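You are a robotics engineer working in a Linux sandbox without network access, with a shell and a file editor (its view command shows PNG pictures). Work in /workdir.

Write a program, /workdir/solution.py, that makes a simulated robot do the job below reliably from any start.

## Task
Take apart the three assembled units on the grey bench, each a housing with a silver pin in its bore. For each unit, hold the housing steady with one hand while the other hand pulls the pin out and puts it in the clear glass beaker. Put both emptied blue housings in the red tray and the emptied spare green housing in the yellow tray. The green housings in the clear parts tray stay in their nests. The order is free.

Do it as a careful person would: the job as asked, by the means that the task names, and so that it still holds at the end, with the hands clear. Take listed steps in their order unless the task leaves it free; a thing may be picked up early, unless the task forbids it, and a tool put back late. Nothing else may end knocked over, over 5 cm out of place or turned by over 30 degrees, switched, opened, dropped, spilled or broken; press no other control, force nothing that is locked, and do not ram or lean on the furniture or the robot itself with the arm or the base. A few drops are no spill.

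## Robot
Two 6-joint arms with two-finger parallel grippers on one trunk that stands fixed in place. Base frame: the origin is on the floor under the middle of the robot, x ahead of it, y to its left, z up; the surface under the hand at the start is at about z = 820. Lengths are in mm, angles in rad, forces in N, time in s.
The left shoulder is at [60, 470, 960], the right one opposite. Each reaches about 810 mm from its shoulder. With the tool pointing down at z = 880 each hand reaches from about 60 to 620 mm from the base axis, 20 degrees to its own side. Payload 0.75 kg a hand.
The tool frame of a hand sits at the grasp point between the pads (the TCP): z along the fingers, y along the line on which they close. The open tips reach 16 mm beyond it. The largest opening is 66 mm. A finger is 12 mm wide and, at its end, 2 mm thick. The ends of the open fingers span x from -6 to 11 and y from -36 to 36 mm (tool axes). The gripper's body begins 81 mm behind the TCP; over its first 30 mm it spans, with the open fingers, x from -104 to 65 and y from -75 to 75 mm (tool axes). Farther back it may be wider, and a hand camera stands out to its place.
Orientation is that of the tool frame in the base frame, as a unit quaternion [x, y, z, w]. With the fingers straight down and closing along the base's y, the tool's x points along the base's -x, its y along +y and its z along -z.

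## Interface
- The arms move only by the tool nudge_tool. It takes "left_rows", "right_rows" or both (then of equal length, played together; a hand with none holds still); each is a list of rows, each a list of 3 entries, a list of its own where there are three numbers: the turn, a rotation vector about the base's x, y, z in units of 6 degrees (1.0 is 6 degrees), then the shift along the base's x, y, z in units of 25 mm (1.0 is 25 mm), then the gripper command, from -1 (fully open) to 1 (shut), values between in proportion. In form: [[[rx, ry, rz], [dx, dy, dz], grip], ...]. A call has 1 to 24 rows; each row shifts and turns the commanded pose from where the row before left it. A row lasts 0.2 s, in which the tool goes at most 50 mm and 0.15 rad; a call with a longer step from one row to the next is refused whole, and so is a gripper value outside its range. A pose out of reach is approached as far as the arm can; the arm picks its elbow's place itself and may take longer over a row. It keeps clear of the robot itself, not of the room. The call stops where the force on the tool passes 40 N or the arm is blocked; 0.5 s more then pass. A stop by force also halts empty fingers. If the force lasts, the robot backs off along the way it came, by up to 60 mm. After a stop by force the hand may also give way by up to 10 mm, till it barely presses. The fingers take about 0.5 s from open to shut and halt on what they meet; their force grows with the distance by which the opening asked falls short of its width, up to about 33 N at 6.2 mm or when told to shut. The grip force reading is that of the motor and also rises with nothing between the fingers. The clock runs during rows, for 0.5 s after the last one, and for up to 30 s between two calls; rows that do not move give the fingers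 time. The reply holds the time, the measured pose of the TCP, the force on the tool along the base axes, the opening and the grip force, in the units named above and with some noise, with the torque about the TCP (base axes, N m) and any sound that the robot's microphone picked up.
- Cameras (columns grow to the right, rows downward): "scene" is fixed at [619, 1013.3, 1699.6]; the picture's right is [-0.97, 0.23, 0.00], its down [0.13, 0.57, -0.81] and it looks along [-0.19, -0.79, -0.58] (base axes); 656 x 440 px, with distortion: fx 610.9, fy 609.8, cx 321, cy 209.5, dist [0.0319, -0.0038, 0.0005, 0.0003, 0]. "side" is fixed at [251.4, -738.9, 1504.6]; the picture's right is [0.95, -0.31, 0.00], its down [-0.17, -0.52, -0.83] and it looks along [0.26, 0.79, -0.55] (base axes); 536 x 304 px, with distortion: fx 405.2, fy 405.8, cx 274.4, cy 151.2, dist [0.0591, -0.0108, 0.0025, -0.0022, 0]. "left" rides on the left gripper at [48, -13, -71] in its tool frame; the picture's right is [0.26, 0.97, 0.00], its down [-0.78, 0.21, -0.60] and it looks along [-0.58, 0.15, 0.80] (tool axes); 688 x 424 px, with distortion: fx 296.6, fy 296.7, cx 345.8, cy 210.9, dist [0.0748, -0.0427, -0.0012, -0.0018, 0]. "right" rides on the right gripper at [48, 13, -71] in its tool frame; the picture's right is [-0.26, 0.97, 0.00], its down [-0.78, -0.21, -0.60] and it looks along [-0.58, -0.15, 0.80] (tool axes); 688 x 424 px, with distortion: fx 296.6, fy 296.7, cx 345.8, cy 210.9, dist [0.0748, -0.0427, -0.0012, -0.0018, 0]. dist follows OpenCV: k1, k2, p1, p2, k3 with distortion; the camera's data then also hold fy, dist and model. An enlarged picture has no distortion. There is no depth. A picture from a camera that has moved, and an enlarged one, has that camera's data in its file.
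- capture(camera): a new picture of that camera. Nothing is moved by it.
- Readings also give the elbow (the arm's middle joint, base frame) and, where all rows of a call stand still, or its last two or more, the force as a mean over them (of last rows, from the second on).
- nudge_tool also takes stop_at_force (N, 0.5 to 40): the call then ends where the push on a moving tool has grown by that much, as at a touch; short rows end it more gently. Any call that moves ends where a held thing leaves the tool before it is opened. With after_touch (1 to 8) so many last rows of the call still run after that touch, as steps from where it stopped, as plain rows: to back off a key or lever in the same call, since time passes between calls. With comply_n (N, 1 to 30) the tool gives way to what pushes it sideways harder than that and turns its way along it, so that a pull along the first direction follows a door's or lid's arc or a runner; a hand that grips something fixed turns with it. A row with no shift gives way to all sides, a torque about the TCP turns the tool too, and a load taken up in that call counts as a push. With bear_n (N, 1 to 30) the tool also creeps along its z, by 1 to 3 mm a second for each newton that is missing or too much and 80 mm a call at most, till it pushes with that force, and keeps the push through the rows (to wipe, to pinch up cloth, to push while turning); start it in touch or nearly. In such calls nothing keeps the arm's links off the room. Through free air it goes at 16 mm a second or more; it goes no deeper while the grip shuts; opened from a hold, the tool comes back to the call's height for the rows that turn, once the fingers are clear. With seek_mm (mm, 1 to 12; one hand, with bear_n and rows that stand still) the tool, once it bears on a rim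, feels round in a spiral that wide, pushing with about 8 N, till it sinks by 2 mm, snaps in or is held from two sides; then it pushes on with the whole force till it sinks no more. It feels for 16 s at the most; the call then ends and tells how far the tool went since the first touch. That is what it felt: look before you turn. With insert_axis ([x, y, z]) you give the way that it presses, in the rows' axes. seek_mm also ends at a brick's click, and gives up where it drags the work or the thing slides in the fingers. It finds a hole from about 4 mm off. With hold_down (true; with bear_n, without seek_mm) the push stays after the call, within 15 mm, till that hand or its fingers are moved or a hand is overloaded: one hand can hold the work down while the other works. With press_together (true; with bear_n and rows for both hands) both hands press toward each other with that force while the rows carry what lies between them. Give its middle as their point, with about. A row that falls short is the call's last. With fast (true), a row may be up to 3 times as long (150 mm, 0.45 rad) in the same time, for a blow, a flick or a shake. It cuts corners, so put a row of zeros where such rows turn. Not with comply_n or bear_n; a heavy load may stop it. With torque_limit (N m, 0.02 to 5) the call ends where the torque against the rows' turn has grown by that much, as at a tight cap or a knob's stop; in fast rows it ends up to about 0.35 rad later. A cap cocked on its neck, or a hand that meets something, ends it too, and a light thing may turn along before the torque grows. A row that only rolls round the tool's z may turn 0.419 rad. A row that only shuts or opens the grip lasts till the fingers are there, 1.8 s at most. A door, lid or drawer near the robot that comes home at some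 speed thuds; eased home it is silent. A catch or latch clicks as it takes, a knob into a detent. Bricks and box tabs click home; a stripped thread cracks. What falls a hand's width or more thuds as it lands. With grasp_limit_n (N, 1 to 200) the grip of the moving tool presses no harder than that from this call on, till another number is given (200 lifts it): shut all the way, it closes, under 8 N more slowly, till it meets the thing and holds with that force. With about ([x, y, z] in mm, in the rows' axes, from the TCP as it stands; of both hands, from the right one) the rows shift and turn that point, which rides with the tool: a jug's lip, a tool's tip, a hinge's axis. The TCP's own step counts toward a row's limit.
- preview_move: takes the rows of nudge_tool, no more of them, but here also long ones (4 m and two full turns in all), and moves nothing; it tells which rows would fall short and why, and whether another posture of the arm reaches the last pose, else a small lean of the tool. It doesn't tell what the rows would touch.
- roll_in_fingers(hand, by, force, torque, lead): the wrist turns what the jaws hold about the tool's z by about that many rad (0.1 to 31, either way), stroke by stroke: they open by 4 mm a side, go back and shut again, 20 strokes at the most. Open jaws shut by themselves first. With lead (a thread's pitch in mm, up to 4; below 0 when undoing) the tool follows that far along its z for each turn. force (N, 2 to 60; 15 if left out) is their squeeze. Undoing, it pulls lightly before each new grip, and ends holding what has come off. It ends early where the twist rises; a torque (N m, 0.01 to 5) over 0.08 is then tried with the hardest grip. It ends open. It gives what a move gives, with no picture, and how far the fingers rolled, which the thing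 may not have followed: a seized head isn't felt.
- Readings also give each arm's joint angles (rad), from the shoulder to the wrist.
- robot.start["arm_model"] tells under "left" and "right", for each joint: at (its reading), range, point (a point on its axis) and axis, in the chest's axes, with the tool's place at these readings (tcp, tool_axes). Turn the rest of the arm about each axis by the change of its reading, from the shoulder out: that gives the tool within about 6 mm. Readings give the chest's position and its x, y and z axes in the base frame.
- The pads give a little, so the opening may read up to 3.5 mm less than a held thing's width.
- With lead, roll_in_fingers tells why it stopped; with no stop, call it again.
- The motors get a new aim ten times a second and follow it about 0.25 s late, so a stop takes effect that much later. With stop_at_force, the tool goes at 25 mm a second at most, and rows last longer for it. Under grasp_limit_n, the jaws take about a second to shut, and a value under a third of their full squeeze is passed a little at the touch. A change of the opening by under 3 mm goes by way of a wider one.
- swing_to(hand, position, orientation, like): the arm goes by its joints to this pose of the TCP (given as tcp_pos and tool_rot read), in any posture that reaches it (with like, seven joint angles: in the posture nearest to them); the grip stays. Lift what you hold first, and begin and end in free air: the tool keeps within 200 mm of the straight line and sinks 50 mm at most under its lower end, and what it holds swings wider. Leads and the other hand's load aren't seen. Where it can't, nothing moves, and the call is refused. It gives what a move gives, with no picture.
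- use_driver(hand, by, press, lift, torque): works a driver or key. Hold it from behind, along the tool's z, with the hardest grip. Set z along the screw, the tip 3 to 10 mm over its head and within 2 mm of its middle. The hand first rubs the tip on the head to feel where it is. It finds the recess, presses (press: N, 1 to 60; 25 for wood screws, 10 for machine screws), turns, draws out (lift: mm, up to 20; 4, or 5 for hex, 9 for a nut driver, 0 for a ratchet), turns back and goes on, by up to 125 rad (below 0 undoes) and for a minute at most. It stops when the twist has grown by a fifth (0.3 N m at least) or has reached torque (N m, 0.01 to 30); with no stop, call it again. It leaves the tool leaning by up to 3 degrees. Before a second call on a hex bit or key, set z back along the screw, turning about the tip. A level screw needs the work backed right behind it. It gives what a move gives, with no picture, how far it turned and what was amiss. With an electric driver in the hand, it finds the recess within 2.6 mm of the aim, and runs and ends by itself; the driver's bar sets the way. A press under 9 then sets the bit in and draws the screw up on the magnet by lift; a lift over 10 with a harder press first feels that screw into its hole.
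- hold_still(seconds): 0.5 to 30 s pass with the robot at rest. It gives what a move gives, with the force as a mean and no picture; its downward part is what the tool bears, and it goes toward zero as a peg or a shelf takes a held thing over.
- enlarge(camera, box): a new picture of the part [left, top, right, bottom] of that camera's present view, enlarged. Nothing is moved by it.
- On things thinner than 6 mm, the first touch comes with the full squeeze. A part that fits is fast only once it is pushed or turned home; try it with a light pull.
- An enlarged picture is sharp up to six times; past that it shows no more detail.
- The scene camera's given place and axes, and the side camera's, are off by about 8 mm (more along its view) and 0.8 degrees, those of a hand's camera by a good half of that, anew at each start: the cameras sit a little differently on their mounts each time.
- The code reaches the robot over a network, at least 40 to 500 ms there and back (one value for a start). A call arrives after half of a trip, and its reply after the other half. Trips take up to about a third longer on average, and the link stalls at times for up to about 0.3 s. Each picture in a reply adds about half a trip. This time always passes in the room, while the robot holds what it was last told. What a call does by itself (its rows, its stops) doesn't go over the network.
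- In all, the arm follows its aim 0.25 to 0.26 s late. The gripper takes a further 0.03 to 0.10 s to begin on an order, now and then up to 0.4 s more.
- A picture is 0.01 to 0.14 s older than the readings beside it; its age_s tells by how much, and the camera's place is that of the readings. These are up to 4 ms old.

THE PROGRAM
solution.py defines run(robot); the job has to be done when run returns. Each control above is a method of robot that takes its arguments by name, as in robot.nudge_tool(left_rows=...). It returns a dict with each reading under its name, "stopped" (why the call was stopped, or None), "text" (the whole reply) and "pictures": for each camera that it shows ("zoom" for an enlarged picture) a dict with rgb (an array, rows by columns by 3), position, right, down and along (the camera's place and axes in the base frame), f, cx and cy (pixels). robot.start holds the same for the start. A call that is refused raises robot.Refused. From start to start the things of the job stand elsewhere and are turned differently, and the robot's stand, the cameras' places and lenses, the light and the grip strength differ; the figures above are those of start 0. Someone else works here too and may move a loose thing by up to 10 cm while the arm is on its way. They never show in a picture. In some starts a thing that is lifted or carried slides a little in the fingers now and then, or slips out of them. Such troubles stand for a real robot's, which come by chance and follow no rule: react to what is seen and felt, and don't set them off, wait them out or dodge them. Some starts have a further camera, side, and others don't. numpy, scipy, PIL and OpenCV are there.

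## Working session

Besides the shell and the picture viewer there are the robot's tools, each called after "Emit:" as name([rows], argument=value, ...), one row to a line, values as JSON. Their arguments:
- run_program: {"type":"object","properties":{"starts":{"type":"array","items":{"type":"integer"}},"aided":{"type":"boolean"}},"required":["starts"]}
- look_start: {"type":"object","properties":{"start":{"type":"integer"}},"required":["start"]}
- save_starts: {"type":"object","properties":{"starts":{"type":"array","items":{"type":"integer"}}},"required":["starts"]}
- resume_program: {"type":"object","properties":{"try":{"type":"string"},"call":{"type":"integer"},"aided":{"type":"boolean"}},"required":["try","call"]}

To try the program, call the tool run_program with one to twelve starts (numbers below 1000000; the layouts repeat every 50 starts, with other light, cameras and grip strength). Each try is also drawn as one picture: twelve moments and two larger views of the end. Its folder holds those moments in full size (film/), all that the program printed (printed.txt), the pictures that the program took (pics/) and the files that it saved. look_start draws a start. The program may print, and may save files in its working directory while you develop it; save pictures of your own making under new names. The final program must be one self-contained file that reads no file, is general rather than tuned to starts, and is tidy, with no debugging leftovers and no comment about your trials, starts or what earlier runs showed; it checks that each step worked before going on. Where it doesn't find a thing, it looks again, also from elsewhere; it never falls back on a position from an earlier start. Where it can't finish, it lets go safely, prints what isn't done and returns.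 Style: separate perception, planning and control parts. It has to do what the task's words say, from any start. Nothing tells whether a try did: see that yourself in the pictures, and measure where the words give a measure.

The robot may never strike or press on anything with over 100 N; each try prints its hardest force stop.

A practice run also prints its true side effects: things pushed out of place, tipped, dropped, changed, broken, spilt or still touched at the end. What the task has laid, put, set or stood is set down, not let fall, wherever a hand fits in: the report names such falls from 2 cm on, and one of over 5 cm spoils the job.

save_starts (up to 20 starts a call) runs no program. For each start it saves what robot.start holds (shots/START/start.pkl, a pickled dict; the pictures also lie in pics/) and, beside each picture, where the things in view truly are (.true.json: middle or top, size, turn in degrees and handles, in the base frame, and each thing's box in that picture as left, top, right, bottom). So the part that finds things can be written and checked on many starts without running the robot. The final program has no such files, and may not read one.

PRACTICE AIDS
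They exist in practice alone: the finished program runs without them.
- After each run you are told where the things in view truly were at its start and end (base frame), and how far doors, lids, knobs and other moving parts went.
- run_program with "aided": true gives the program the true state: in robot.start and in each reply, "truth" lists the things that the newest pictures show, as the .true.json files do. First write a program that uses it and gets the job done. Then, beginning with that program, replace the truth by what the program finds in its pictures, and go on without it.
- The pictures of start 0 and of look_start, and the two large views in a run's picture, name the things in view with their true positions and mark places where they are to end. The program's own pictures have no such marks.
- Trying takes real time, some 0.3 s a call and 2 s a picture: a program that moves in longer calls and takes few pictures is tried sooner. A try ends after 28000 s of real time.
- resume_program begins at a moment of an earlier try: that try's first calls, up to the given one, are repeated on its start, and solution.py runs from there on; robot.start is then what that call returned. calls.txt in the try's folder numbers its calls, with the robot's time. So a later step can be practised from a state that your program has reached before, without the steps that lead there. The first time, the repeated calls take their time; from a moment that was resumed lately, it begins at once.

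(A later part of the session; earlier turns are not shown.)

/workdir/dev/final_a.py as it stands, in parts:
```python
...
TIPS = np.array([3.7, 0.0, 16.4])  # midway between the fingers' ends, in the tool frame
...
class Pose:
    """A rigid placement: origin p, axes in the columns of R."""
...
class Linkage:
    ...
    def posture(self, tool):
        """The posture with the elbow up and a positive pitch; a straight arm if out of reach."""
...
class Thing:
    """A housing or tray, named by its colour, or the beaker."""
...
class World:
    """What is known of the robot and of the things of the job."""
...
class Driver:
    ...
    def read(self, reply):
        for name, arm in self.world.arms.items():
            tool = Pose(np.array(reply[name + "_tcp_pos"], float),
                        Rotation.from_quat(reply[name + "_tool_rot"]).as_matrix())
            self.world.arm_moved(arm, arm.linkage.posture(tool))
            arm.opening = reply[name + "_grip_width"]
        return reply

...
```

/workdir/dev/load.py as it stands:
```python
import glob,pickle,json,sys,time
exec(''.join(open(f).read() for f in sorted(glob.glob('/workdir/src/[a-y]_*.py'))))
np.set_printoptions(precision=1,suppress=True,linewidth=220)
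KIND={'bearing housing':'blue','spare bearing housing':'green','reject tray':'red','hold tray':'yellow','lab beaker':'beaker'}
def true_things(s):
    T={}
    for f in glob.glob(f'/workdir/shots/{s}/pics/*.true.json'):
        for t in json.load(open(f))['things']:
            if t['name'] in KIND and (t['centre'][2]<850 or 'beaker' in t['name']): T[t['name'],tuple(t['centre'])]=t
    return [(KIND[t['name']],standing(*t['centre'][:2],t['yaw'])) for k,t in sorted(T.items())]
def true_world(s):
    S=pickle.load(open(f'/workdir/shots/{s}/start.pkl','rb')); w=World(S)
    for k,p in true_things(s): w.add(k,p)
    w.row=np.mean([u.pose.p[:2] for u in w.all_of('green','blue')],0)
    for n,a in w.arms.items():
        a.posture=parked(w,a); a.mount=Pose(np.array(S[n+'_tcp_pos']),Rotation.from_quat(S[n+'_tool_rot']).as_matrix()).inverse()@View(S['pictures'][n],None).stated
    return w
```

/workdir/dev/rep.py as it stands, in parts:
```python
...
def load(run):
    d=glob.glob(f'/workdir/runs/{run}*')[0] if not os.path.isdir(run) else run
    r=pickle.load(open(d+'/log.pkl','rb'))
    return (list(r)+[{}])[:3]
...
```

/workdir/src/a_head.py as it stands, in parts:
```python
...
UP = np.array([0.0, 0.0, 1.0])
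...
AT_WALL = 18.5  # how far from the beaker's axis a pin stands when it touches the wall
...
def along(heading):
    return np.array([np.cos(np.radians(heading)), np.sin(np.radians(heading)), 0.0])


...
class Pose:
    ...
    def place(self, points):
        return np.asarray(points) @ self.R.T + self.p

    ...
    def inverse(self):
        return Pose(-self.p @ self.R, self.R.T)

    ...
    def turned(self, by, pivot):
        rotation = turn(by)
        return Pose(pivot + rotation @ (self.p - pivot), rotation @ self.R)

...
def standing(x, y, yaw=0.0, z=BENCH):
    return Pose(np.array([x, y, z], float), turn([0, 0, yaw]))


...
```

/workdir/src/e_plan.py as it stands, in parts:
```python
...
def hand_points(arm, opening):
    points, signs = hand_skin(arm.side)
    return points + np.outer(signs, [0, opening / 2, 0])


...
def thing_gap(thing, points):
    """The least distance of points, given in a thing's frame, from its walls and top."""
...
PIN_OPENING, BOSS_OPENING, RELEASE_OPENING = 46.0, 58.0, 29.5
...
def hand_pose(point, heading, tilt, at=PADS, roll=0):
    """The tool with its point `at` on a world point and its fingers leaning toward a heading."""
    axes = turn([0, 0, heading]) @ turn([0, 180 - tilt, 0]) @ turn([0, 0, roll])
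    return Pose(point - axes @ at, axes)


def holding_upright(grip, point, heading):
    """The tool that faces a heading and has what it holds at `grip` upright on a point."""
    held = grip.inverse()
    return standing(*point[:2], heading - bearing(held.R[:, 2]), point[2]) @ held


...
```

```bash
cd /workdir; cat dev/t_rand.py; cat dev/drops.py | head -60; for s in 332 313 325 385; do echo "== $s"; grep -nE "DROP|lower|pins|SETBACK|STOP|SOUND|PULL" runs/030_start$s/trace.txt | cut -c1-220 | grep -v "foot [0-9]$"; done
```

```text
exec(open('/workdir/dev/load.py').read())
base=true_things
def layout(seed):
    if seed<50: return base(seed)
    g=np.random.default_rng(seed); row=np.array([g.choice([360,410,410,460]),g.choice([-70,-20,30])],float)
    T=[(k,standing(row[0],row[1]+dy,-90)) for k,dy in(('blue',-130),('blue',0),('green',130))]
    for k,lo,hi,xm in(('red',(115,-220),(290,-95),700),('yellow',(110,140),(275,232),718),('beaker',(80,-40),(305,110),676)):
        for _ in range(2000):
            p=standing(*(row+g.uniform(lo,hi)),g.uniform(-180,180)); t=Thing(k,p); pts=p.place(np.vstack(t.parts))
            if p.p[0]<xm and all(thing_gap(Thing(k2,q),q.local(pts))>(18 if k2 in TRAY_FOR else 8) and not (k2 in('red','yellow') and Thing(k2,q).holds(p.p)) for k2,q in T): T.append((k,p)); break
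        else: return layout(seed+100000)
    return T
def world(seed):
    global true_things
    true_things=lambda s: layout(seed)
    return true_world(0)
if sys.argv[2]=='set':
  n=0; t0=time.time()
  for s in eval(sys.argv[1]):
    w=world(s); out=[]; bad=False
    for u in np.random.default_rng(s).permutation(w.all_of('blue','green')):
        u.with_pin=False; pk=plan_pick_up(w,u); tf=w.the(TRAY_FOR[u.kind]).footing
        if not pk: out.append(f'{u.kind} NONE {tf.p[:2]} {tf.yaw:.0f}'); bad=True; w.things.remove(u); continue
        g=pk.stops[-1].inverse(); sd=plan_set_down(w,pk.arm,u,g); at=sd.stops[-1]@g; w.put(u,tf@at.shifted((3-at.p[2])*UP),NUDGED)
        e=min(pk.arm.posture_for(tf@p)[2] for p in sd.stops); bad|=at.p[2]>4 or e<25
        out.append(f'{u.kind[0]} {at.p.round().astype(int).tolist()} e{e:.0f} c{sd.cost:.0f}')
    n+=1
    if bad or s<50: print(s,' | '.join(out),flush=True)
  print(n,'layouts',round((time.time()-t0)/n),'s each')
import pickle,glob,sys,numpy as np
np.set_printoptions(precision=0,suppress=True,linewidth=200)
for d in sorted(sum([glob.glob(f'/workdir/runs/{r}*') for r in sys.argv[1:]],[])):
    try: start,log,snap=pickle.load(open(d+'/log.pkl','rb'))
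    except Exception: continue
    import re
    for l in open(d+'/trace.txt'):
        m=re.match(r'\[(\d+)\]   opening (\w+) 29.5',l)
        if not m: continue
        i=int(m[1]); A=log[i-2][2].get('truth'); Z=log[min(i+2,len(log)-1)][2].get('truth')
        if not A: continue
        def rel(T):
            B=[t for t in T if t['name']=='lab beaker']
            if not B: return None,[]
            B=np.array(B[0]['centre'])+2*np.array([np.cos(np.radians(B[0]['yaw'])),np.sin(np.radians(B[0]['yaw'])),0]); 
            return B,[(np.array(t['centre'])-[B[0],B[1],820],t['tilt'],t['name'][0]) for t in T if 'pin' in t['name'] and np.hypot(*(np.array(t['centre'])-B)[:2])<36]
        B,P=rel(A); B2,Q=rel(Z)
        if B is None or B2 is None: continue
        f=lambda P:' '.join(f"{n}(r{np.hypot(*p[:2]):.0f} b{np.degrees(np.arctan2(p[1],p[0])):.0f} z{p[2]:.0f} t{t})" for p,t,n in P)
        q=log[i-2][2][m[2]+'_tool_rot']; from scipy.spatial.transform import Rotation as R; z=R.from_quat(q).as_matrix()[:,2]
        print(d[-11:],i,m[2][0],f'h{np.degrees(np.arctan2(z[1],z[0])):.0f}',f(P),'=>',f(Q),(B2-B)[:2],'bt',[t['tilt'] for t in A if t['name']=='lab beaker'][0])
== 332
24:[28] PULL left blue cpu 21
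30:[39] DROP left  left cpu 23
40:[53]   lower 0.0 foot 69
45:[57]   lower 0.0 foot 43
53:[74]   pins [('b', [0, -12, 31], 0)] 2 [0.65]  true [([0, -11, 32], 0)]
73:[99]   pins [('b', [-1, -11, 31], 0)] 2 [0.64]  true [([0, -11, 32], 0)]
83:[108] PULL left blue cpu 50
89:[119] DROP left  left cpu 52
98:[131]   lower 0.0 foot 69
102:[134]   lower 0.0 foot 49
110:[150]   pins [('b', [-5, -15, 31], 0), ('b', [10, 14, 32], 0)] 2 [0.58, 0.51]  true [([-5, -15, 32], 0), ([10, 13, 32], 0)]
130:[175]   pins [('b', [-6, -15, 31], 1), ('b', [9, 14, 31], 0)] 2 [0.61, 0.62]  true [([-5, -15, 32], 0), ([10, 13, 32], 0)]
140:[184] PULL right green cpu 82
146:[193] DROP right  right cpu 84
156:[209]   lower 0.0 foot 71
159:[211]   lower 0.0 foot 62
167:[227]   pins [('b', [-5, -17, 31], 0), ('b', [11, 15, 32], 1), ('g', [-16, 4, 81], 17)] 2 [0.6, 0.56, 0.42, 0.54, 0.49]  true [([-4, -17, 32], 0), ([12, 13, 32], 0), ([-15, 3, 81], 19)]
187:[256]   pins [('b', [-5, -17, 31], 0), ('b', [12, 15, 31], 0), ('g', [-16, 4, 81], 18)] 2 [0.55, 0.55, 0.4, 0.54, 0.44]  true [([-4, -17, 32], 0), ([12, 13, 32], 0), ([-15, 3, 81], 19)]
== 313
24:[27] PULL left blue cpu 19
30:[35] DROP left  left cpu 20
40:[47]   lower 0.0 foot 69
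44:[50]   lower 0.0 foot 52
52:[66]   pins [('b', [5, 14, 34], 4)] 2 [0.51]  true [([4, 15, 32], 0)]
72:[90]   pins [('b', [6, 13, 33], 6)] 2 [0.52]  true [([4, 15, 32], 0)]
82:[98] PULL left blue cpu 48
88:[106] DROP left  left cpu 49
98:[119]   lower 0.0 foot 70
102:[122]   lower 0.0 foot 53
110:[138]   pins [('b', [8, 16, 33], 0), ('b', [-7, -7, 33], 2)] 2 [0.52, 0.38]  true [([8, 17, 32], 0), ([-8, -6, 32], 0)]
130:[162]   pins [('b', [8, 17, 33], 1), ('b', [-7, -7, 32], 1)] 2 [0.51, 0.38]  true [([8, 17, 32], 0), ([-8, -6, 32], 0)]
140:[170] PULL left green cpu 80
146:[178] DROP left  left cpu 81
156:[193]   lower 7.3 foot 73
157:[193] SETBACK the pin meets another in the beaker
162:[208]   pins [('b', [8, 17, 33], 1), ('b', [-8, -7, 32], 1)] 2 [0.5, 0.37]  true [([8, 17, 32], 0), ([-8, -6, 32], 0)]
163:[208] DROP left  cpu 91
173:[221]   lower 0.0 foot 70
175:[222]   lower 0.0 foot 65
181:[233]   pins [('b', [8, 17, 33], 1), ('b', [-18, 2, 83], 7), ('g', [-5, -14, 29], 10)] 2 [0.51, 0.52, 0.49, 0.5, 0.21]  true [([8, 17, 32], 0), ([-8, -6, 32], 0), ([-19, 4, 85], 6)]
203:[262]   pins [('b', [8, 17, 32], 1), ('b', [-18, 3, 82], 7), ('g', [-4, -15, 28], 11)] 2 [0.51, 0.49, 0.49, 0.52, 0.21]  true [([8, 17, 32], 0), ([-8, -6, 32], 0), ([-19, 4, 85], 6)]
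== 325
23:[28] PULL right blue cpu 18
29:[37] DROP right  right cpu 20
39:[53]   lower 0.0 foot 69
43:[56]   lower 0.0 foot 54
50:[70]   pins [('b', [-1, -1, 26], 63)] 1 [0.4]  true [([0, -1, 29], 59)]
69:[92]   pins [('b', [-1, -1, 26], 63)] 1 [0.39]  true [([0, -1, 29], 59)]
79:[100] PULL right green cpu 42
85:[109] DROP right  right cpu 44
95:[124]   lower 0.0 foot 71
97:[127]   lower 12.1 foot 69
98:[127] SETBACK the pin meets another in the beaker
102:[138]   pins [('b', [-1, -1, 26], 62)] 1 [0.44]  true [([0, -1, 29], 59)]
103:[138] DROP right  cpu 47
113:[158]   lower 0.0 foot 69
116:[160]   lower 0.0 foot 63
121:[169]   pins [('b', [0, 0, 27], 61), ('g', [-12, 16, 58], 3)] 1 [0.51, 0.54, 0.36]  true [([0, -1, 29], 60), ([-9, 17, 64], 1)]
140:[195]   pins [('b', [1, 0, 27], 60), ('g', [-12, 15, 57], 3)] 1 [0.51, 0.53, 0.38]  true [([0, -1, 29], 60), ([-9, 17, 64], 1)]
154:[211]   pins [('b', [1, -1, 27], 59), ('g', [-12, 15, 57], 3)] 1 [0.5, 0.54, 0.4]  true [([0, -1, 29], 60), ([-9, 17, 64], 1)]
164:[221] PULL right blue cpu 84
170:[229] DROP right  right cpu 85
180:[242]   lower 0.0 foot 71
184:[245]   lower 0.0 foot 50
191:[259]   pins [('b', [0, -2, 28], 63), ('g', [-11, 16, 57], 4), ('b', [-9, -14, 71], 0)] 1 [0.59, 0.57, 0.57, 0.34]  true [([-11, -16, 68], 1), ([0, 0, 29], 61), ([-9, 17, 64], 1)]
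210:[282]   pins [('b', [0, -2, 27], 62), ('g', [-11, 16, 57], 4), ('b', [-9, -14, 71], 0)] 1 [0.59, 0.56, 0.29, 0.42, 0.33]  true [([-11, -16, 68], 1), ([0, 0, 29], 61), ([-9, 17, 64], 1)]
== 385
23:[29] PULL left blue cpu 17
29:[37] DROP left  left cpu 18
38:[49]   lower 0.0 foot 69
43:[54]   lower 0.0 foot 48
50:[69]   pins [('b', [0, -1, 33], 58)] 1 [0.58]  true [([-1, 2, 30], 57)]
69:[91]   pins [('b', [0, -1, 33], 57)] 1 [0.58]  true [([-1, 2, 30], 57)]
79:[99] PULL left blue cpu 39
85:[107] DROP left  left cpu 41
94:[119]   lower 0.0 foot 69
98:[122]   lower 0.0 foot 52
105:[137]   pins [('b', [0, -4, 34], 59), ('b', [17, 0, 65], 16)] 1 [0.56, 0.51]  true [([-1, 0, 30], 58), ([16, 1, 69], 21)]
124:[160]   pins [('b', [0, -4, 35], 57), ('b', [17, 1, 65], 16)] 1 [0.54, 0.5]  true [([-1, 0, 30], 58), ([16, 1, 69], 21)]
134:[168] PULL left green cpu 67
140:[176] DROP left  left cpu 69
150:[188]   lower 0.0 foot 70
153:[190]   lower 0.0 foot 61
160:[205]   pins [('b', [0, -5, 34], 55), ('b', [16, 1, 66], 18), ('g', [-5, 12, 76], 12)] 1 [0.51, 0.5, 0.49, 0.48, 0.49]  true [([-1, 0, 30], 58), ([16, 0, 69], 22), ([-5, 12, 77], 15)]
180:[232]   pins [('b', [0, -4, 34], 56), ('b', [16, 1, 66], 19), ('g', [-5, 12, 76], 10)] 1 [0.51, 0.5, 0.47, 0.49, 0.47]  true [([-1, 0, 30], 58), ([16, 0, 69], 22), ([-5, 12, 77], 15)]
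```

```bash
cd /workdir; cat dev/load.py; sed -n 1,248p src/a_head.py | grep -vE '^\s*$' | sed -n 60,215p; (OMP_NUM_THREADS=1 nohup python dev/t_rand.py "range(200,400)" set > dev/p0.txt 2>&1 &)
```

```text
import glob,pickle,json,sys,time
exec(''.join(open(f).read() for f in sorted(glob.glob('/workdir/src/[a-y]_*.py'))))
np.set_printoptions(precision=1,suppress=True,linewidth=220)
KIND={'bearing housing':'blue','spare bearing housing':'green','reject tray':'red','hold tray':'yellow','lab beaker':'beaker'}
def true_things(s):
    T={}
    for f in glob.glob(f'/workdir/shots/{s}/pics/*.true.json'):
        for t in json.load(open(f))['things']:
            if t['name'] in KIND and (t['centre'][2]<850 or 'beaker' in t['name']): T[t['name'],tuple(t['centre'])]=t
    return [(KIND[t['name']],standing(*t['centre'][:2],t['yaw'])) for k,t in sorted(T.items())]
def true_world(s):
    S=pickle.load(open(f'/workdir/shots/{s}/start.pkl','rb')); w=World(S)
    for k,p in true_things(s): w.add(k,p)
    w.row=np.mean([u.pose.p[:2] for u in w.all_of('green','blue')],0)
    for n,a in w.arms.items():
        a.posture=parked(w,a); a.mount=Pose(np.array(S[n+'_tcp_pos']),Rotation.from_quat(S[n+'_tool_rot']).as_matrix()).inverse()@View(S['pictures'][n],None).stated
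    return w
    p: np.ndarray
    R: np.ndarray
    def place(self, points):
        return np.asarray(points) @ self.R.T + self.p
    def local(self, points):
        return (np.asarray(points) - self.p) @ self.R
    def __matmul__(self, other):
        return Pose(self.place(other.p), self.R @ other.R)
    def inverse(self):
        return Pose(-self.p @ self.R, self.R.T)
    def shifted(self, by):
        return Pose(self.p + by, self.R)
    def turned(self, by, pivot):
        rotation = turn(by)
        return Pose(pivot + rotation @ (self.p - pivot), rotation @ self.R)
    def varied(self, change):
        """Turned about its origin by change[:3] and shifted by change[3:]."""
        return Pose(self.p + change[3:], turn(change[:3]) @ self.R)
    def change_to(self, other):
        return np.r_[turn_between(self.R, other.R), other.p - self.p]
    @property
    def yaw(self):
        return bearing(self.R[:, 0])
def standing(x, y, yaw=0.0, z=BENCH):
    return Pose(np.array([x, y, z], float), turn([0, 0, yaw]))
def circle(radius, z=0.0, count=28):
    angles = np.arange(count) * 2 * np.pi / count
    return np.c_[radius * np.cos(angles), radius * np.sin(angles), np.full(count, z)]
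def cylinder(radius, low, high):
    return np.vstack([circle(radius * 1.003, low), circle(radius * 1.003, high)])
def rounded_rectangle(size_x, size_y, radius, z):
    corners = []
    for quarter, (sx, sy) in enumerate(((1, 1), (-1, 1), (-1, -1), (1, -1))):
        angles = np.linspace(0, np.pi / 2, 5) + quarter * np.pi / 2
        corners.append(np.c_[sx * (size_x / 2 - radius) + radius * np.cos(angles),
                             sy * (size_y / 2 - radius) + radius * np.sin(angles), np.full(5, z)])
    return np.vstack(corners)
def rectangle_gap(points, size_x, size_y, radius):
    over = np.abs(points[..., :2]) - [size_x / 2 - radius, size_y / 2 - radius]
    return np.hypot(*np.maximum(over, 0).T) + np.minimum(over.max(-1), 0) - radius
def box(xs, ys, zs):
    return np.array(list(itertools.product(xs, ys, zs)), float)
def solid_parts(colour):
    """The convex parts of the housing or tray of this colour, in its own frame."""
    if colour in TRAY_FOR:
        flange = [rounded_rectangle(FLANGE_LENGTH, FLANGE_WIDTH, 8, z) for z in (0, FLANGE_HEIGHT)]
        return [np.vstack(flange), cylinder(BOSS_RADIUS[colour], FLANGE_HEIGHT, BOSS_HEIGHT[colour])]
    foot = rounded_rectangle(TRAY_WIDTH - 2 * TRAY_TAPER, TRAY_LENGTH - 2 * TRAY_TAPER, 14, 0)
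    rim = [rounded_rectangle(TRAY_WIDTH, TRAY_LENGTH, 12, z) for z in (TRAY_HEIGHT - 1, TRAY_HEIGHT)]
    rings = [np.linspace(ring, np.roll(ring, 1, 0), 4)[:3].reshape(-1, 3) for ring in [foot] + rim]
    return [np.vstack(rings)]
SOLIDS = {colour: solid_parts(colour) for colour in HOW_MANY}
PIN_SOLID = {colour: cylinder(PIN_RADIUS, 0, PIN_LENGTH[colour]) for colour in TRAY_FOR}
def finger_parts(sign):
    """The convex parts of a shut finger in the tool frame: its blade and its root."""
    end, middle = (TIPS[2], (-1.3, 8.7), (0, 1.7)), (-30, (-18, 19), (4, 24))
    root, foot = (-48, (-26, 30), (6, 26)), (-72, (-17, 23), (6, 26))
    return [np.vstack([box(xs, sign * np.array(ys), [z]) for z, xs, ys in sections])
            for sections in ((end, middle), (middle, root, foot))]
def body_parts(side):
    """The convex parts of a hand behind its fingers, with its cameras, in the tool frame."""
    camera = ((-36, -113), (-36, -132), (-68, -135), (-106, -121), (-106, -114), (-96, -93), (-55, -110))
    return [box((-17, 23), (-75, 75), (-70, -96)),
            np.vstack([box((-22, 26), (-75, 75), (-93, -98)), box((-30, 36), (-30, 30), (-93, -98))]),
            box((-38, 16), (-20, 20), (-82, -135)),
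            box((-22, 22), (-28, 28), (-130, -215)),
            box((20, 65), np.array([-11, 11]) - 15 * side, (-67, -89)),
            np.vstack([box([x], (-22, 22), [z]) for x, z in camera])]
class Linkage:
    """An arm's kinematics. A posture is (waist, shoulder, elbow, forearm roll, pitch, tool roll),
    all zero with the arm straight up."""
    def __init__(self, shoulder):
        self.shoulder = np.asarray(shoulder, float)
    def forearm(self, posture):
        """The frame at the elbow whose z runs to the wrist."""
        waist = turn([0, 0, posture[0]])
        elbow = self.shoulder + waist @ turn([0, posture[1], 0])[:, 2] * UPPER_ARM
        return Pose(elbow, waist @ turn([0, posture[1] + posture[2], 0]))
    def tool(self, posture):
        forearm = self.forearm(posture)
        axes = forearm.R @ turn([0, 0, posture[3]]) @ turn([0, posture[4], 0]) @ turn([0, 0, posture[5]])
        return Pose(forearm.place(FOREARM * UP) + axes[:, 2] * WRIST_TO_TOOL, axes)
    def posture(self, tool):
        """The posture with the elbow up and a positive pitch; a straight arm if out of reach."""
        wrist = tool.p - tool.R[:, 2] * WRIST_TO_TOOL - self.shoulder
        cosine = (wrist @ wrist - UPPER_ARM ** 2 - FOREARM ** 2) / (2 * UPPER_ARM * FOREARM)
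        elbow = np.arccos(np.clip(cosine, -1, 1))
        shoulder = (np.arctan2(np.hypot(*wrist[:2]), wrist[2])
                    - np.arctan2(FOREARM * np.sin(elbow), UPPER_ARM + FOREARM * np.cos(elbow)))
        arm = [bearing(wrist), np.degrees(shoulder), np.degrees(elbow)]
        rest = self.forearm(arm).R.T @ tool.R
        pitch = np.degrees(np.arccos(np.clip(rest[2, 2], -1, 1)))
        return np.array(arm + [bearing(rest[:, 2]), pitch, bearing(rest[2] * [-1, 1, 1])])
    def levers(self, posture):
        """The lever (m) by which the arm's weight, in units of the hand's, turns each joint."""
        forearm, tool = self.forearm(posture), self.tool(posture)
        elbow, wrist, hand = (point - self.shoulder for point in
                              (forearm.p, forearm.place(FOREARM * UP), tool.place(-100 * UP)))
        axes = [forearm.R[:, 1], forearm.R[:, 1], forearm.R[:, 2], forearm.R @ along(posture[3] + 90)]
        spans = [hand + 0.1 * wrist + 0.35 * elbow, hand + 0.1 * wrist - 1.1 * elbow] + [hand - wrist] * 2
        return np.r_[0, (axes * np.cross(UP, spans)).sum(1) / 1000, 0]
def slopes(function, x):
    """A function's value and Jacobian."""
    value = function(x)
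    return value, np.array([function(x + 1e-3 * step) - value for step in np.eye(len(x))]).T / 1e-3
def robust_weights(misfit, scale):
    """Neighbouring points of an outline are not independent, so they count as 30 at most."""
    return min(1, 30 / len(misfit)) / max(1, scale / 4) ** 2 / (1 + (misfit / scale) ** 2)
def solve(residuals, spread, scales, start=None, rounds=5):
    """Robust least squares with a zero-mean Gaussian prior; residuals are in units of their noise."""
    prior = 1 / np.asarray(spread, float) ** 2
    x = np.zeros(len(prior)) if start is None else np.array(start, float)
    for scale in scales:
        for _ in range(rounds):
            misfit, jacobian = slopes(residuals, x)
            weighted = jacobian.T * robust_weights(misfit, scale)
            step = np.linalg.solve(np.diag(prior) + weighted @ jacobian, -prior * x - weighted @ misfit)
            x += step
            if np.abs(step).max() < 0.02 * scale:
                break
    return x
```

```bash
cd /workdir; sed -n 1,62p src/a_head.py | grep -vE '^\s*$'; cat > dev/t_foot.py <<'E'
exec(open('/workdir/dev/load.py').read())
w=true_world(1); arm=w.arms['left']; beaker=Thing('beaker',standing(0,0,z=0))
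fingers=hand_points(arm,RELEASE_OPENING); fingers=fingers[fingers[:,2]>-60]
for roll in (0,180):
 for lean in (7,):
  for tilt in (0,15,30,42,52,62,75,90):
    row=[]
    for spot in (0,45,90,135,180,None):
        grip=hand_pose((56-9)*UP,0,tilt,roll=roll).inverse()
        foot=AT_WALL*along(spot) if spot is not None else np.zeros(3)
        pose=holding_upright(grip,foot,0)
        if spot is not None: pose=pose.turned(lean*along(spot-90),foot)
        pts=pose.place(fingers); f=80
        while f>4 and thing_gap(beaker,pts+(f-1)*UP)>1.5: f-=1
        row.append(f)
    print(roll,lean,tilt,row)
E
OMP_NUM_THREADS=1 python dev/t_foot.py; python dev/drops.py 029 030 | cut -c1-200 | head -50
```

```text
"""Take apart three pin-and-housing units with two arms.
One hand holds a housing by its flange while the other draws the pin and stands it in the
beaker; the emptied housing then goes to the tray for its colour. Lengths are in mm and angles
in degrees. The world frame is the robot's base frame with the bench top at z = BENCH.
"""
import collections
import contextlib
import functools
import itertools
from dataclasses import dataclass
import cv2
import numpy as np
from scipy import ndimage
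from scipy.spatial import ConvexHull, cKDTree
from scipy.spatial.transform import Rotation
# ======================================================================================
# Dimensions and geometry
# ======================================================================================
BENCH = 820.0
UP = np.array([0.0, 0.0, 1.0])
WORK_AREA = ((220.0, 810.0), (-400.0, 400.0))
TWO_HANDED_REACH = 640.0  # no unit stands farther ahead than this
FLANGE_LENGTH, FLANGE_WIDTH, FLANGE_HEIGHT = 58.0, 48.0, 4.7
BOSS_RADIUS = {"blue": 18.1, "green": 20.0}
BOSS_HEIGHT = {"blue": 23.0, "green": 20.0}
BORE_RADIUS, PIN_RADIUS = 13.8, 12.5
PIN_LENGTH = {"blue": 57.0, "green": 48.0}
TRAY_WIDTH, TRAY_LENGTH, TRAY_HEIGHT, TRAY_FLOOR, TRAY_TAPER = 125.0, 190.0, 35.0, 3.0, 5.5
TRAY_FOR = {"blue": "red", "green": "yellow"}
HOW_MANY = {"red": 1, "yellow": 1, "blue": 2, "green": 1}
BEAKER_RIM, BEAKER_BORE, BEAKER_SPOUT = 34.6, 31.5, 40.0  # radii
BEAKER_HEIGHT, BEAKER_FLOOR = 94.0, 3.5
AT_WALL = 18.5  # how far from the beaker's axis a pin stands when it touches the wall
SIDES = {"left": 1, "right": -1}
UPPER_ARM, FOREARM, WRIST_TO_TOOL = 305.9, 300.0, 200.0
FULL_OPENING = 66.0
TIPS = np.array([3.7, 0.0, 16.4])  # midway between the fingers' ends, in the tool frame
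PADS = np.array([3.7, 0.0, 11.0])  # where round things are gripped
class Setback(Exception):
    """A step did not work, or cannot be done as things stand."""
def turn(vector):
    """The rotation matrix of a rotation vector."""
    return cv2.Rodrigues(np.radians(np.asarray(vector, float)))[0]
def turn_between(start, end):
    """The rotation vector, in world axes, that takes one orientation to another."""
    return Rotation.from_matrix(end @ start.T).as_rotvec(degrees=True)
def wrap(angle, period=360.0):
    return (angle + period / 2) % period - period / 2
0 7 0 [43, 48, 52, 47, 39, 32]
0 7 15 [37, 47, 52, 48, 41, 36]
0 7 30 [38, 46, 53, 49, 47, 40]
0 7 42 [43, 47, 53, 51, 49, 44]
0 7 52 [48, 50, 53, 52, 51, 47]
0 7 62 [52, 53, 53, 53, 52, 51]
0 7 75 [61, 61, 59, 56, 54, 55]
0 7 90 [75, 75, 68, 62, 59, 64]
180 7 0 [39, 47, 52, 48, 43, 32]
180 7 15 [33, 46, 52, 49, 46, 36]
180 7 30 [41, 49, 53, 51, 49, 42]
180 7 42 [47, 51, 53, 52, 51, 47]
180 7 52 [52, 53, 54, 53, 53, 50]
180 7 62 [56, 58, 56, 55, 54, 54]
180 7 75 [67, 67, 64, 59, 56, 59]
180 7 90 [80, 80, 74, 67, 61, 70]
029_start34 56 r h22 a(r15 b-122 z81 t7) => a(r1 b-82 z30 t58) [-6. -8.] bt 0
029_start34 133 r h15 a(r14 b170 z73 t7) a(r1 b-82 z30 t58) => a(r20 b-178 z68 t4) a(r2 b-55 z30 t58) [-1.  3.] bt 0
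029_start34 274 r h61 a(r19 b-178 z68 t2) a(r1 b-30 z29 t58) s(r12 b53 z86 t16) => a(r19 b179 z68 t1) a(r1 b-31 z29 t59) s(r10 b-65 z68 t32) [-3.  0.] bt 0
029_start35 55 l h-22 a(r14 b-1 z76 t6) => a(r1 b74 z30 t57) [10. -0.] bt 0
029_start35 132 l h-37 a(r1 b74 z30 t57) a(r15 b-61 z75 t6) => a(r1 b126 z30 t58) a(r19 b-57 z68 t1) [ 0. -1.] bt 0
029_start35 209 l h-44 a(r1 b74 z30 t58) a(r20 b-59 z68 t1) s(r15 b69 z84 t6) => a(r2 b82 z30 t58) a(r19 b-57 z68 t1) s(r19 b49 z67 t6) [4. 4.] bt 0
029_start36 56 l h-37 a(r15 b-43 z73 t7) => a(r19 b-50 z32 t0) [0. 1.] bt 0
029_start36 131 l h-63 a(r19 b-50 z32 t0) a(r13 b-175 z83 t6) => a(r18 b-48 z32 t0) a(r18 b-179 z32 t0) [-1. -1.] bt 0
029_start36 243 l h-7 a(r18 b-48 z32 t0) a(r18 b-179 z32 t0) s(r14 b74 z89 t6) => a(r18 b-48 z32 t0) a(r18 b-179 z32 t0) s(r18 b84 z28 t0) [0. 0.] bt 0
30_start304 50 l h-60 a(r15 b-57 z71 t7) => a(r17 b-62 z32 t0) [ 1. -1.] bt 0
30_start304 119 l h-55 a(r17 b-62 z32 t0) a(r15 b52 z80 t7) => a(r18 b-66 z32 t0) a(r18 b56 z32 t0) [4. 4.] bt 0
30_start304 200 l h-38 a(r18 b-66 z32 t0) a(r19 b53 z32 t0) s(r15 b177 z85 t7) => a(r18 b-66 z32 t0) a(r18 b56 z32 t0) s(r18 b174 z28 t0) [0. 0.] bt 0
30_start313 51 l h-34 a(r15 b58 z80 t7) => a(r15 b75 z32 t0) [7. 8.] bt 0
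30_start313 123 l h-41 a(r15 b75 z32 t0) a(r15 b-137 z80 t7) => a(r19 b64 z32 t0) a(r10 b-142 z32 t0) [-7. -6.] bt 0
30_start313 223 l h-26 a(r19 b64 z32 t0) a(r10 b-142 z32 t0) s(r15 b174 z88 t7) => a(r19 b64 z32 t0) a(r10 b-142 z32 t0) s(r19 b169 z85 t6) [0. 0.] bt 0
30_start317 58 l h-44 a(r15 b-53 z74 t6) => a(r19 b-58 z32 t0) [0. 0.] bt 0
30_start317 131 l h-46 a(r19 b-58 z32 t0) a(r14 b-173 z75 t7) => a(r18 b-39 z32 t0) a(r14 b157 z32 t0) [-8. -6.] bt 0
30_start317 206 r h63 a(r19 b-42 z32 t0) a(r13 b155 z32 t0) s(r15 b44 z78 t9) => a(r19 b-46 z32 t0) a(r16 b155 z32 t0) s(r18 b40 z28 t0) [ 2. -1.] bt 0
30_start325 57 r h48 a(r15 b-170 z85 t6) => a(r1 b-95 z29 t59) [-12.   2.] bt 0
30_start325 161 r h39 a(r1 b-92 z29 t59) s(r15 b113 z86 t7) => a(r1 b-95 z29 t60) s(r19 b118 z64 t1) [-2.  5.] bt 0
30_start325 246 r h56 a(r16 b-94 z78 t7) a(r1 b-99 z29 t60) s(r19 b118 z64 t1) => a(r19 b-125 z68 t1) a(r0 b121 z29 t61) s(r19 b118 z64 t1) [ 1. -1.] bt 0
30_start330 82 l h-56 a(r14 b123 z84 t172) => a(r1 b180 z30 t123) [-6. 12.] bt 0
30_start330 152 l h-13 a(r15 b20 z78 t7) a(r1 b180 z30 t123) => a(r18 b23 z68 t10) a(r2 b-151 z30 t122) [2. 2.] bt 0
30_start330 254 l h-16 a(r18 b23 z68 t10) a(r2 b-151 z30 t122) s(r15 b165 z88 t5) => a(r19 b22 z68 t9) a(r2 b-151 z30 t122) s(r19 b154 z65 t1) [-0. -0.] bt 0
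30_start331 64 r h83 a(r16 b63 z72 t7) => a(r18 b63 z32 t0) [3. 0.] bt 0
30_start331 131 l h-83 a(r18 b63 z32 t0) s(r16 b-74 z75 t7) => a(r17 b69 z32 t0) s(r18 b-86 z28 t0) [2. 0.] bt 0
30_start331 217 l h7 a(r14 b-176 z80 t7) a(r17 b69 z32 t0) s(r18 b-86 z28 t0) => a(r17 b163 z32 t0) a(r18 b63 z32 t0) s(r17 b-82 z28 t0) [-2.  0.] bt 0
30_start332 58 l h-65 a(r16 b-57 z73 t7) => a(r11 b-90 z32 t0) [ 4. -3.] bt 0
30_start332 135 l h1 a(r11 b-90 z32 t0) a(r16 b41 z74 t5) => a(r15 b-108 z32 t0) a(r17 b53 z32 t0) [7. 8.] bt 0
30_start332 212 r h26 a(r15 b-108 z32 t0) a(r17 b53 z32 t0) s(r14 b148 z86 t6) => a(r17 b-103 z32 t0) a(r18 b48 z32 t0) s(r15 b168 z81 t19) [-1.  0.] bt 0
30_start333 52 r h49 a(r16 b-116 z76 t8) => a(r0 b-88 z29 t60) [-5. -9.] bt 0
30_start333 121 r h13 a(r14 b-162 z81 t7) a(r0 b-88 z29 t60) => a(r19 b-161 z68 t4) a(r0 b-87 z29 t60) [-0.  0.] bt 0
30_start333 205 r h10 a(r20 b-165 z68 t3) a(r1 b89 z29 t60) s(r16 b-27 z84 t7) => a(r19 b-168 z68 t5) a(r1 b89 z29 t60) s(r18 b-57 z64 t1) [ 2. -2.] bt 0
30_start337 56 r h39 a(r16 b51 z73 t8) => a(r16 b56 z32 t0) [1. 1.] bt 0
30_start337 136 r h53 a(r14 b-169 z76 t8) a(r17 b53 z32 t0) => a(r17 b-168 z32 t0) a(r17 b48 z32 t0) [-1.  1.] bt 0
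30_start337 209 r h70 a(r18 b-165 z33 t1) a(r16 b51 z33 t1) s(r16 b-55 z78 t6) => a(r17 b-164 z32 t0) a(r18 b52 z32 t0) s(r18 b-74 z28 t0) [ 5. -3.] bt 1
30_start338 54 r h72 a(r14 b-124 z73 t7) => a(r15 b-119 z32 t0) [-3. -2.] bt 0
30_start338 136 r h51 a(r16 b94 z73 t7) a(r14 b-115 z32 t0) => a(r16 b81 z32 t0) a(r18 b-107 z32 t0) [-6.  7.] bt 0
30_start338 204 r h41 a(r16 b84 z32 t0) a(r18 b-108 z32 t0) s(r16 b-14 z84 t7) => a(r17 b95 z32 t0) a(r18 b-118 z32 t0) s(r18 b-30 z28 t0) [ 4. -2.] bt 0
30_start339 52 l h-1 a(r16 b-7 z71 t7) => a(r18 b3 z32 t0) [ 2. -0.] bt 0
30_start339 118 r h50 a(r18 b3 z32 t0) s(r17 b-123 z81 t7) => a(r18 b6 z32 t0) s(r18 b-119 z28 t0) [ 0. -1.] bt 0
30_start339 201 r h95 a(r18 b6 z32 t0) a(r12 b119 z71 t6) s(r18 b-119 z28 t0) => a(r18 b3 z32 t0) a(r18 b119 z32 t0) s(r18 b-117 z28 t0) [-2.  2.] bt 0
30_start385 55 l h-22 a(r12 b-1 z73 t7) => a(r2 b110 z30 t57) [ 9. -1.] bt 0
30_start385 123 l h-43 a(r2 b81 z30 t57) a(r15 b52 z81 t6) => a(r1 b-170 z30 t58) a(r16 b3 z69 t21) [5. 4.] bt 0
30_start385 191 l h-45 a(r1 b127 z30 t58) a(r16 b3 z69 t21) s(r15 b117 z82 t7) => a(r1 b-170 z30 t58) a(r16 b-0 z69 t22) s(r13 b111 z77 t15) [1. 2.] bt 0
```

```bash
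cd /workdir; ls runs | sed 's/_start.*//' | sort | uniq -c | tail -14 | tr '\n' ' '; python dev/drops.py 020 021 022 023 024 025 026 029 030 > dev/drops.txt; python - <<'E'
import re,collections
runs=collections.defaultdict(list)
for l in open('/workdir/dev/drops.txt'):
    a,b=l.split('=>'); P=lambda s:[(n,int(r),int(bb),int(z),int(t)) for n,r,bb,z,t in re.findall(r'(\w)\(r(\d+) b(-?\d+) z(\d+) t(\d+)\)',s)]
    runs[a.split()[0]].append((int(a.split()[3][1:]),P(a),P(b)))
first=[]
for k,D in runs.items():
    seq=''
    for h,A,B in D:
        if not A: continue
        new=max(A,key=lambda p:p[3]); seq+=new[0]
        if len(A)==1 and len(B)==1 and new[0]=='a': first.append((abs((new[2]-h+180)%360-180),new[1],new[3],min(new[4],180-new[4]),min(B[0][4],180-B[0][4])>20))
    print(k,seq,sorted(p[3] for p in D[-1][2]),end=' | ')
print()
for f in sorted(first): print(f,end=' ')
E
```

```text
      4 016       6 017       6 018      12 019      12 020       6 021       6 022       6 023      12 024       6 025       6 026      10 027       3 029      12 030 020_start22 aas [28, 32, 32] | 020_start23 saa [28, 32, 32] | 020_start24 saa [16, 55, 57] | 020_start25 saa [28, 32, 32] | 020_start26 saa [28, 76, 79] | 020_start27 saa [28, 32, 35] | 020_start28 saa [28, 77, 79] | 020_start29 aas [28, 32, 32] | 020_start60 saa [33, 56] | 020_start61 saa [28, 32, 32] | 020_start62 saa [28, 32, 32] | 020_start67 saa [32, 32] | 021_start25 asa [32, 57] | 021_start26 aas [28, 32, 32] | 021_start28 aas [28, 57, 91] | 021_start63 aas [28, 32, 32] | 021_start64 aas [28, 32, 32] | 021_start67 aas [28, 32, 32] | 022_start50 a [32] | 022_start52 a [33, 33] | 022_start56 as [28, 32, 32] | 022_start58 a [32] | 022_start59 a [32] | 023_start51 a [32, 35] | 023_start53 s [17] | 023_start55 asa [30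, 63, 71] | 023_start57 aa [32] | 023_start65 a [32, 89] | 023_start66 aas [32, 32, 83] | 24_start100 aas [32, 32, 84] | 24_start102 aas [33, 33, 65] | 24_start104 aas [28, 32, 32] | 24_start107 aas [28, 32, 32] | 24_start109 aas [28, 32, 32] | 24_start111 aas [28, 32, 32] | 24_start113 aas [29, 68, 68] | 24_start118 aas [28, 32, 32] | 24_start120 aas [28, 32, 32] | 24_start122 aas [30, 65, 70] | 24_start124 aas [28, 32, 32] | 24_start129 aas [28, 32, 32] | 025_start25 asa [29, 63, 69] | 025_start50 aa [32, 32] | 025_start53 a [32] | 025_start54 aa [16, 33, 57] | 025_start58 as [29, 67, 67] | 025_start59 a [32, 88] | 026_start50 aas [28, 32, 32] | 026_start53 aas [28, 32, 32] | 026_start61 aas [28, 32, 32] | 026_start62 aas [28, 32, 32] | 026_start66 aas [28, 32, 32] | 026_start70 aas [28, 32, 32] | 029_start34 aas [29, 68, 68] | 029_start35 aas [30, 67, 68] | 029_start36 aas [28, 32, 32] | 30_start304 aas [28, 32, 32] | 30_start313 aas [32, 32, 85] | 30_start317 aas [28, 32, 32] | 30_start325 asa [29, 64, 68] | 30_start330 aas [30, 65, 68] | 30_start331 asa [28, 32, 32] | 30_start332 aas [32, 32, 81] | 30_start333 aas [29, 64, 68] | 30_start337 aas [28, 32, 32] | 30_start338 aas [28, 32, 32] | 30_start339 asa [28, 32, 32] | 30_start385 aas [30, 69, 77] | 
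(0, 15, 67, 7, False) (0, 16, 73, 7, False) (1, 14, 71, 9, False) (2, 14, 71, 9, False) (3, 15, 71, 7, False) (3, 16, 73, 7, True) (4, 12, 73, 7, False) (4, 16, 70, 5, False) (5, 14, 69, 7, False) (5, 15, 74, 7, False) (6, 15, 73, 7, False) (6, 16, 71, 7, False) (6, 17, 72, 7, False) (8, 15, 75, 7, False) (8, 16, 73, 7, False) (9, 15, 72, 7, False) (9, 15, 73, 7, False) (9, 15, 74, 6, False) (9, 16, 72, 7, False) (11, 16, 71, 6, False) (11, 16, 75, 7, False) (12, 15, 74, 7, False) (12, 15, 75, 7, False) (12, 16, 73, 8, False) (13, 16, 72, 7, False) (15, 16, 71, 7, False) (18, 16, 69, 7, False) (20, 15, 76, 7, False) (20, 16, 72, 7, False) (21, 12, 73, 7, True) (21, 14, 76, 6, True) (21, 15, 71, 7, False) (24, 16, 72, 7, False) (26, 15, 79, 7, True) (29, 15, 73, 7, False) (30, 15, 78, 5, False) (92, 12, 81, 8, False) (92, 15, 80, 7, False) (105, 16, 82, 7, True) (133, 13, 86, 4, True) (141, 14, 81, 8, True) (142, 15, 85, 6, True) (144, 15, 81, 7, True) (151, 15, 72, 12, False) (154, 16, 82, 7, False) (156, 16, 80, 7, False) (158, 15, 77, 7, False) (164, 13, 82, 6, False) (164, 14, 73, 7, False) (165, 16, 76, 8, True) (168, 16, 86, 8, True) (171, 12, 86, 13, False) (172, 15, 86, 7, False) (173, 8, 85, 11, False) (177, 13, 77, 6, True) (179, 14, 84, 8, True) 
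```

```bash
cd /workdir; cat > dev/t_low.py <<'E'
exec(open('/workdir/dev/load.py').read())
run,side,a,b=sys.argv[1],sys.argv[2],int(sys.argv[3]),int(sys.argv[4])
start,log,snap=pickle.load(open(f'/workdir/runs/{run}/log.pkl','rb'))
w=World(start); arm=w.arms[side]
for i in range(a,b):
    n,kw,e=log[i]
    if n!='nudge_tool': print(i,n); continue
    rows=kw.get(side+'_rows'); 
    if not rows: continue
    d=np.sum([r[1] for r in rows],0)*25
    tool=Pose(np.array(e[side+'_tcp_pos']),Rotation.from_quat(e[side+'_tool_rot']).as_matrix())
    T=e.get('truth') or []
    print(i,len(rows),'cmd',d,'tips',tool.place(TIPS),'el',round(arm.linkage.posture(tool)[2]),'F',np.array(e[side+'_wrist_force']),e[side+'_grip_width'])
E
export OMP_NUM_THREADS=1; python dev/t_low.py 030_start313 left 186 196;  python dev/t_low.py 029_start36 left 203 214; python dev/t_low.py 030_start325 right 117 129; grep -n -B6 -A3 "lower 7.3" runs/030_start313/trace.txt | cut -c1-200;  grep -n -B6 -A3 "lower 9.5" runs/029_start36/trace.txt | cut -c1-200; grep -n -B6 -A3 "lower 12.1" runs/030_start325/trace.txt | cut -c1-200
```

```text
186 1 cmd [ 1.8 -0.5 -5.1] tips [657.5  -1.7 951.2] el 38 F [-13.1  12.6   4.9] 23.2
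187 1 cmd [ 1.2 -0.8 -6.2] tips [659.1  -3.1 945.2] el 38 F [-11.7  11.9   6.6] 23.2
188 1 cmd [ -0.9   1.3 -15.3] tips [659.7  -2.9 936. ] el 39 F [-0.9 -1.4  3.3] 23.2
189 1 cmd [ 0.4 -4.7  3.4] tips [659.8  -3.  933.2] el 38 F [-13.7  15.7   6.1] 23.2
190 2 cmd [ 0.9 -2.8 -6.1] tips [660.2  -3.1 933.6] el 38 F [-5.9  7.2  4.8] 23.2
191 2 cmd [ 0.3 -0.5 -1.5] tips [659.8  -3.9 933.4] el 38 F [-8.1  9.5  5.8] 23.2
192 1 cmd [-1.2  4.  16.3] tips [658.3  -3.5 929.2] el 38 F [ 10.5 -11.9  -7.1] 23.2
193 3 cmd [-6.8  4.7 44.1] tips [654.3   2.9 961.6] el 39 F [ 15.  -14.9  -8.6] 23.2
194 1 cmd [  2.7  -6.  -28. ] tips [654.   -0.6 965.3] el 39 F [-14.4  13.7   4.8] 23.2
195 1 cmd [ 2.7  3.4 -0. ] tips [655.2  -0.4 965.3] el 39 F [-14.8  15.5   5.5] 23.2
203 1 cmd [-3.  -7.2  1.7] tips [659.5  58.3 967. ] el 39 F [-16.2  15.    0.9] 23.9
204 2 cmd [ -0.3   4.8 -23.3] tips [659.9  62.2 949.5] el 41 F [ 2.2 -2.8  5.1] 23.9
205 1 cmd [ 2.3 -0.2  9. ] tips [661.   61.8 951.7] el 40 F [-16.4  17.5   0. ] 23.9
206 1 cmd [ -1.1   1.2 -13.9] tips [661.9  62.4 944.2] el 41 F [0.5 0.3 3.8] 23.9
207 1 cmd [ 3.3  5.5 -5. ] tips [662.1  64.8 940.3] el 42 F [ 2.7 -1.5  4.7] 23.9
208 1 cmd [ 0.8  1.1 -6. ] tips [662.5  66.8 934.8] el 42 F [ 1.1 -3.5  4.4] 23.9
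209 1 cmd [ 0.8  0.5 -6. ] tips [662.8  66.8 932.9] el 42 F [-2.4  1.1  3.1] 23.9
210 1 cmd [-2.3 -3.6 -2.5] tips [662.9  65.9 932.6] el 42 F [ 0.3 -1.1  4.4] 23.9
211 1 cmd [ 0.8  1.8 17.6] tips [663.7  69.  928.9] el 42 F [ 4.3 -5.  -2.6] 23.9
212 3 cmd [-3.2 -4.3 47.2] tips [664.9  64.6 959.1] el 38 F [ 2.  -0.1 -7.1] 23.9
213 1 cmd [-3.5 -2.6 -9.4] tips [662.2  62.6 955.6] el 40 F [ 22.1 -21.3  -4.3] 23.9
117 1 cmd [-0.9 -1.4 -7.2] tips [661.4 -65.8 949.6] el 37 F [-19.2 -13.6  -1.8] 23.4
118 2 cmd [  0.2  -6.8 -14. ] tips [661.  -69.4 937. ] el 37 F [-9.7 -6.2  0.3] 23.4
119 2 cmd [-1.4  6.7 47.2] tips [660.6 -66.4 942.6] el 37 F [ 7.2  4.6 -7.1] 23.4
120 1 cmd [  2.8  -6.4 -43.9] tips [661.6 -71.4 941.3] el 36 F [-19.9 -12.1  -1.8] 23.4
121 1 cmd [-3.1  5.4 -3.7] tips [660.1 -69.1 936.2] el 37 F [-15.7 -11.8  -0.5] 23.4
122 1 cmd [-0.7 -1.3 -4.8] tips [659.1 -69.4 932.7] el 36 F [-17.6 -12.2  -2. ] 23.4
123 2 cmd [ 2.3 -5.4 -7.1] tips [659.5 -71.8 925.9] el 36 F [-12.5  -9.1  -0.1] 23.4
124 1 cmd [ -1.9  -1.5 -10.1] tips [656.7 -73.5 912.7] el 38 F [10.   8.1  6.9] 23.4
125 2 cmd [ 2.3  2.5 43. ] tips [660.6 -70.9 926.8] el 36 F [-3.  -1.9 -7.2] 23.4
126 1 cmd [-0.7  0.2 -9.2] tips [660.1 -71.2 923.7] el 36 F [23.4 15.1  0. ] 23.4
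127 1 cmd [-0.1 -1.9 14.8] tips [658.4 -70.9 927.1] el 36 F [ 0.1 -0.6 -8.9] 23.4
128 3 cmd [ 0.3  3.4 20.3] tips [660.5 -66.1 948.5] el 37 F [27.9 18.9 -0.3] 23.4
150-[186]   go left x1 2.7 [1.5 0.4 2.2]
151-[187]   go left x1 0.5 [-0.4  0.2 -0.1]
152-[188]   go left x1 0.7 [ 0.2 -0.6  0.2]
153-[189]   go left x1 2.8 [-0.1  0.5 -2.8]
154-[190]   go left x1 1.6 [-1.1  0.8  0.8]
155-[192]   go left x2 7.7 [-2.2  0.5  7.3]
156:[193]   lower 7.3 foot 73
157-[193] SETBACK the pin meets another in the beaker
158-[193] TAKE_STOCK cpu 82
159-[201]   opening right 66.0 -> 65.7
150-[204]   go left x2 0.5 [0.5 0.  0.1]
151-[206]   go left x2 0.7 [ 0.1  0.1 -0.6]
152-[207]   go left x1 2.0 [ 0.2 -0.7 -1.8]
153-[208]   go left x1 0.4 [-0.3  0.3  0. ]
154-[209]   go left x1 1.2 [-0.6  1.   0.2]
155-[211]   go left x2 4.0 [-0.9 -1.2  3.7]
156:[212]   lower 9.5 foot 76
157-[212] SETBACK the pin meets another in the beaker
158-[212] TAKE_STOCK cpu 97
159-[218]   opening right 66.0 -> 66.0
91-[120]   go right x2 1.5 [-0.3  1.4  0.3]
92-[122]   go right x2 0.3 [-0.2 -0.1 -0.2]
93-[123]   go right x1 2.3 [-0.5  0.8  2.1]
94-[124]   go right x1 1.4 [ 0.5 -0.4  1.3]
95-[124]   lower 0.0 foot 71
96-[126]   go right x2 6.9 [1.8 1.3 6.5]
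97:[127]   lower 12.1 foot 69
98-[127] SETBACK the pin meets another in the beaker
99-[127] TAKE_STOCK cpu 45
100-[133]   opening left 66.0 -> 65.9
```

```bash
cd /workdir; cat dev/pinpath.py; export OMP_NUM_THREADS=1; for r in "198 204" "222 228" "243 249" "262 274"; do python dev/pinpath.py 029_start34 $r "short aluminium pin"; echo; done; cat dev/p0.txt
```

```text
exec(open('/workdir/dev/rep.py').read())
start,log,snap=load(sys.argv[1]); last=None
for i,(n,kw,e) in enumerate(log,1):
    if int(sys.argv[2])<=i<=int(sys.argv[3]) and isinstance(e,dict) and e.get('truth'):
        s=[(t['name'][:7],[int(x) for x in t['centre']],t['tilt']) for t in e['truth'] if sys.argv[4] in t['name']]
        if s!=last and s: print(i,n,s)
        last=s
198 nudge_tool [('short a', [635, -43, 957], 4)]
199 nudge_tool [('short a', [634, -41, 941], 3)]
200 nudge_tool [('short a', [634, -40, 936], 4)]
201 nudge_tool [('short a', [634, -42, 926], 4)]
202 nudge_tool [('short a', [637, -40, 936], 5)]
203 nudge_tool [('short a', [637, -40, 938], 5)]
204 nudge_tool [('short a', [633, -42, 940], 3)]

222 nudge_tool [('short a', [643, -37, 940], 7)]
223 nudge_tool [('short a', [642, -37, 938], 8)]
224 nudge_tool [('short a', [643, -36, 938], 8)]
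225 nudge_tool [('short a', [642, -36, 938], 9)]
226 nudge_tool [('short a', [643, -36, 937], 9)]
227 nudge_tool [('short a', [642, -36, 933], 9)]
228 nudge_tool [('short a', [642, -39, 936], 7)]

243 nudge_tool [('short a', [649, -30, 942], 11)]
244 nudge_tool [('short a', [649, -30, 939], 12)]
245 nudge_tool [('short a', [648, -30, 937], 12)]
246 nudge_tool [('short a', [649, -29, 937], 13)]
247 nudge_tool [('short a', [649, -29, 935], 14)]
248 nudge_tool [('short a', [650, -29, 935], 14)]
249 nudge_tool [('short a', [649, -31, 940], 12)]

262 nudge_tool [('short a', [642, -13, 956], 15)]
263 nudge_tool [('short a', [641, -11, 942], 15)]
264 nudge_tool [('short a', [641, -11, 939], 16)]
265 nudge_tool [('short a', [641, -12, 933], 16)]
266 nudge_tool [('short a', [641, -15, 922], 15)]
267 nudge_tool [('short a', [639, -13, 922], 15)]
268 nudge_tool [('short a', [639, -16, 917], 16)]
269 nudge_tool [('short a', [641, -15, 916], 16)]
270 nudge_tool [('short a', [640, -14, 913], 16)]
271 nudge_tool [('short a', [641, -13, 907], 16)]
272 nudge_tool [('short a', [641, -12, 907], 16)]
273 nudge_tool [('short a', [641, -12, 906], 16)]
274 nudge_tool [('short a', [635, -30, 888], 32)]
```

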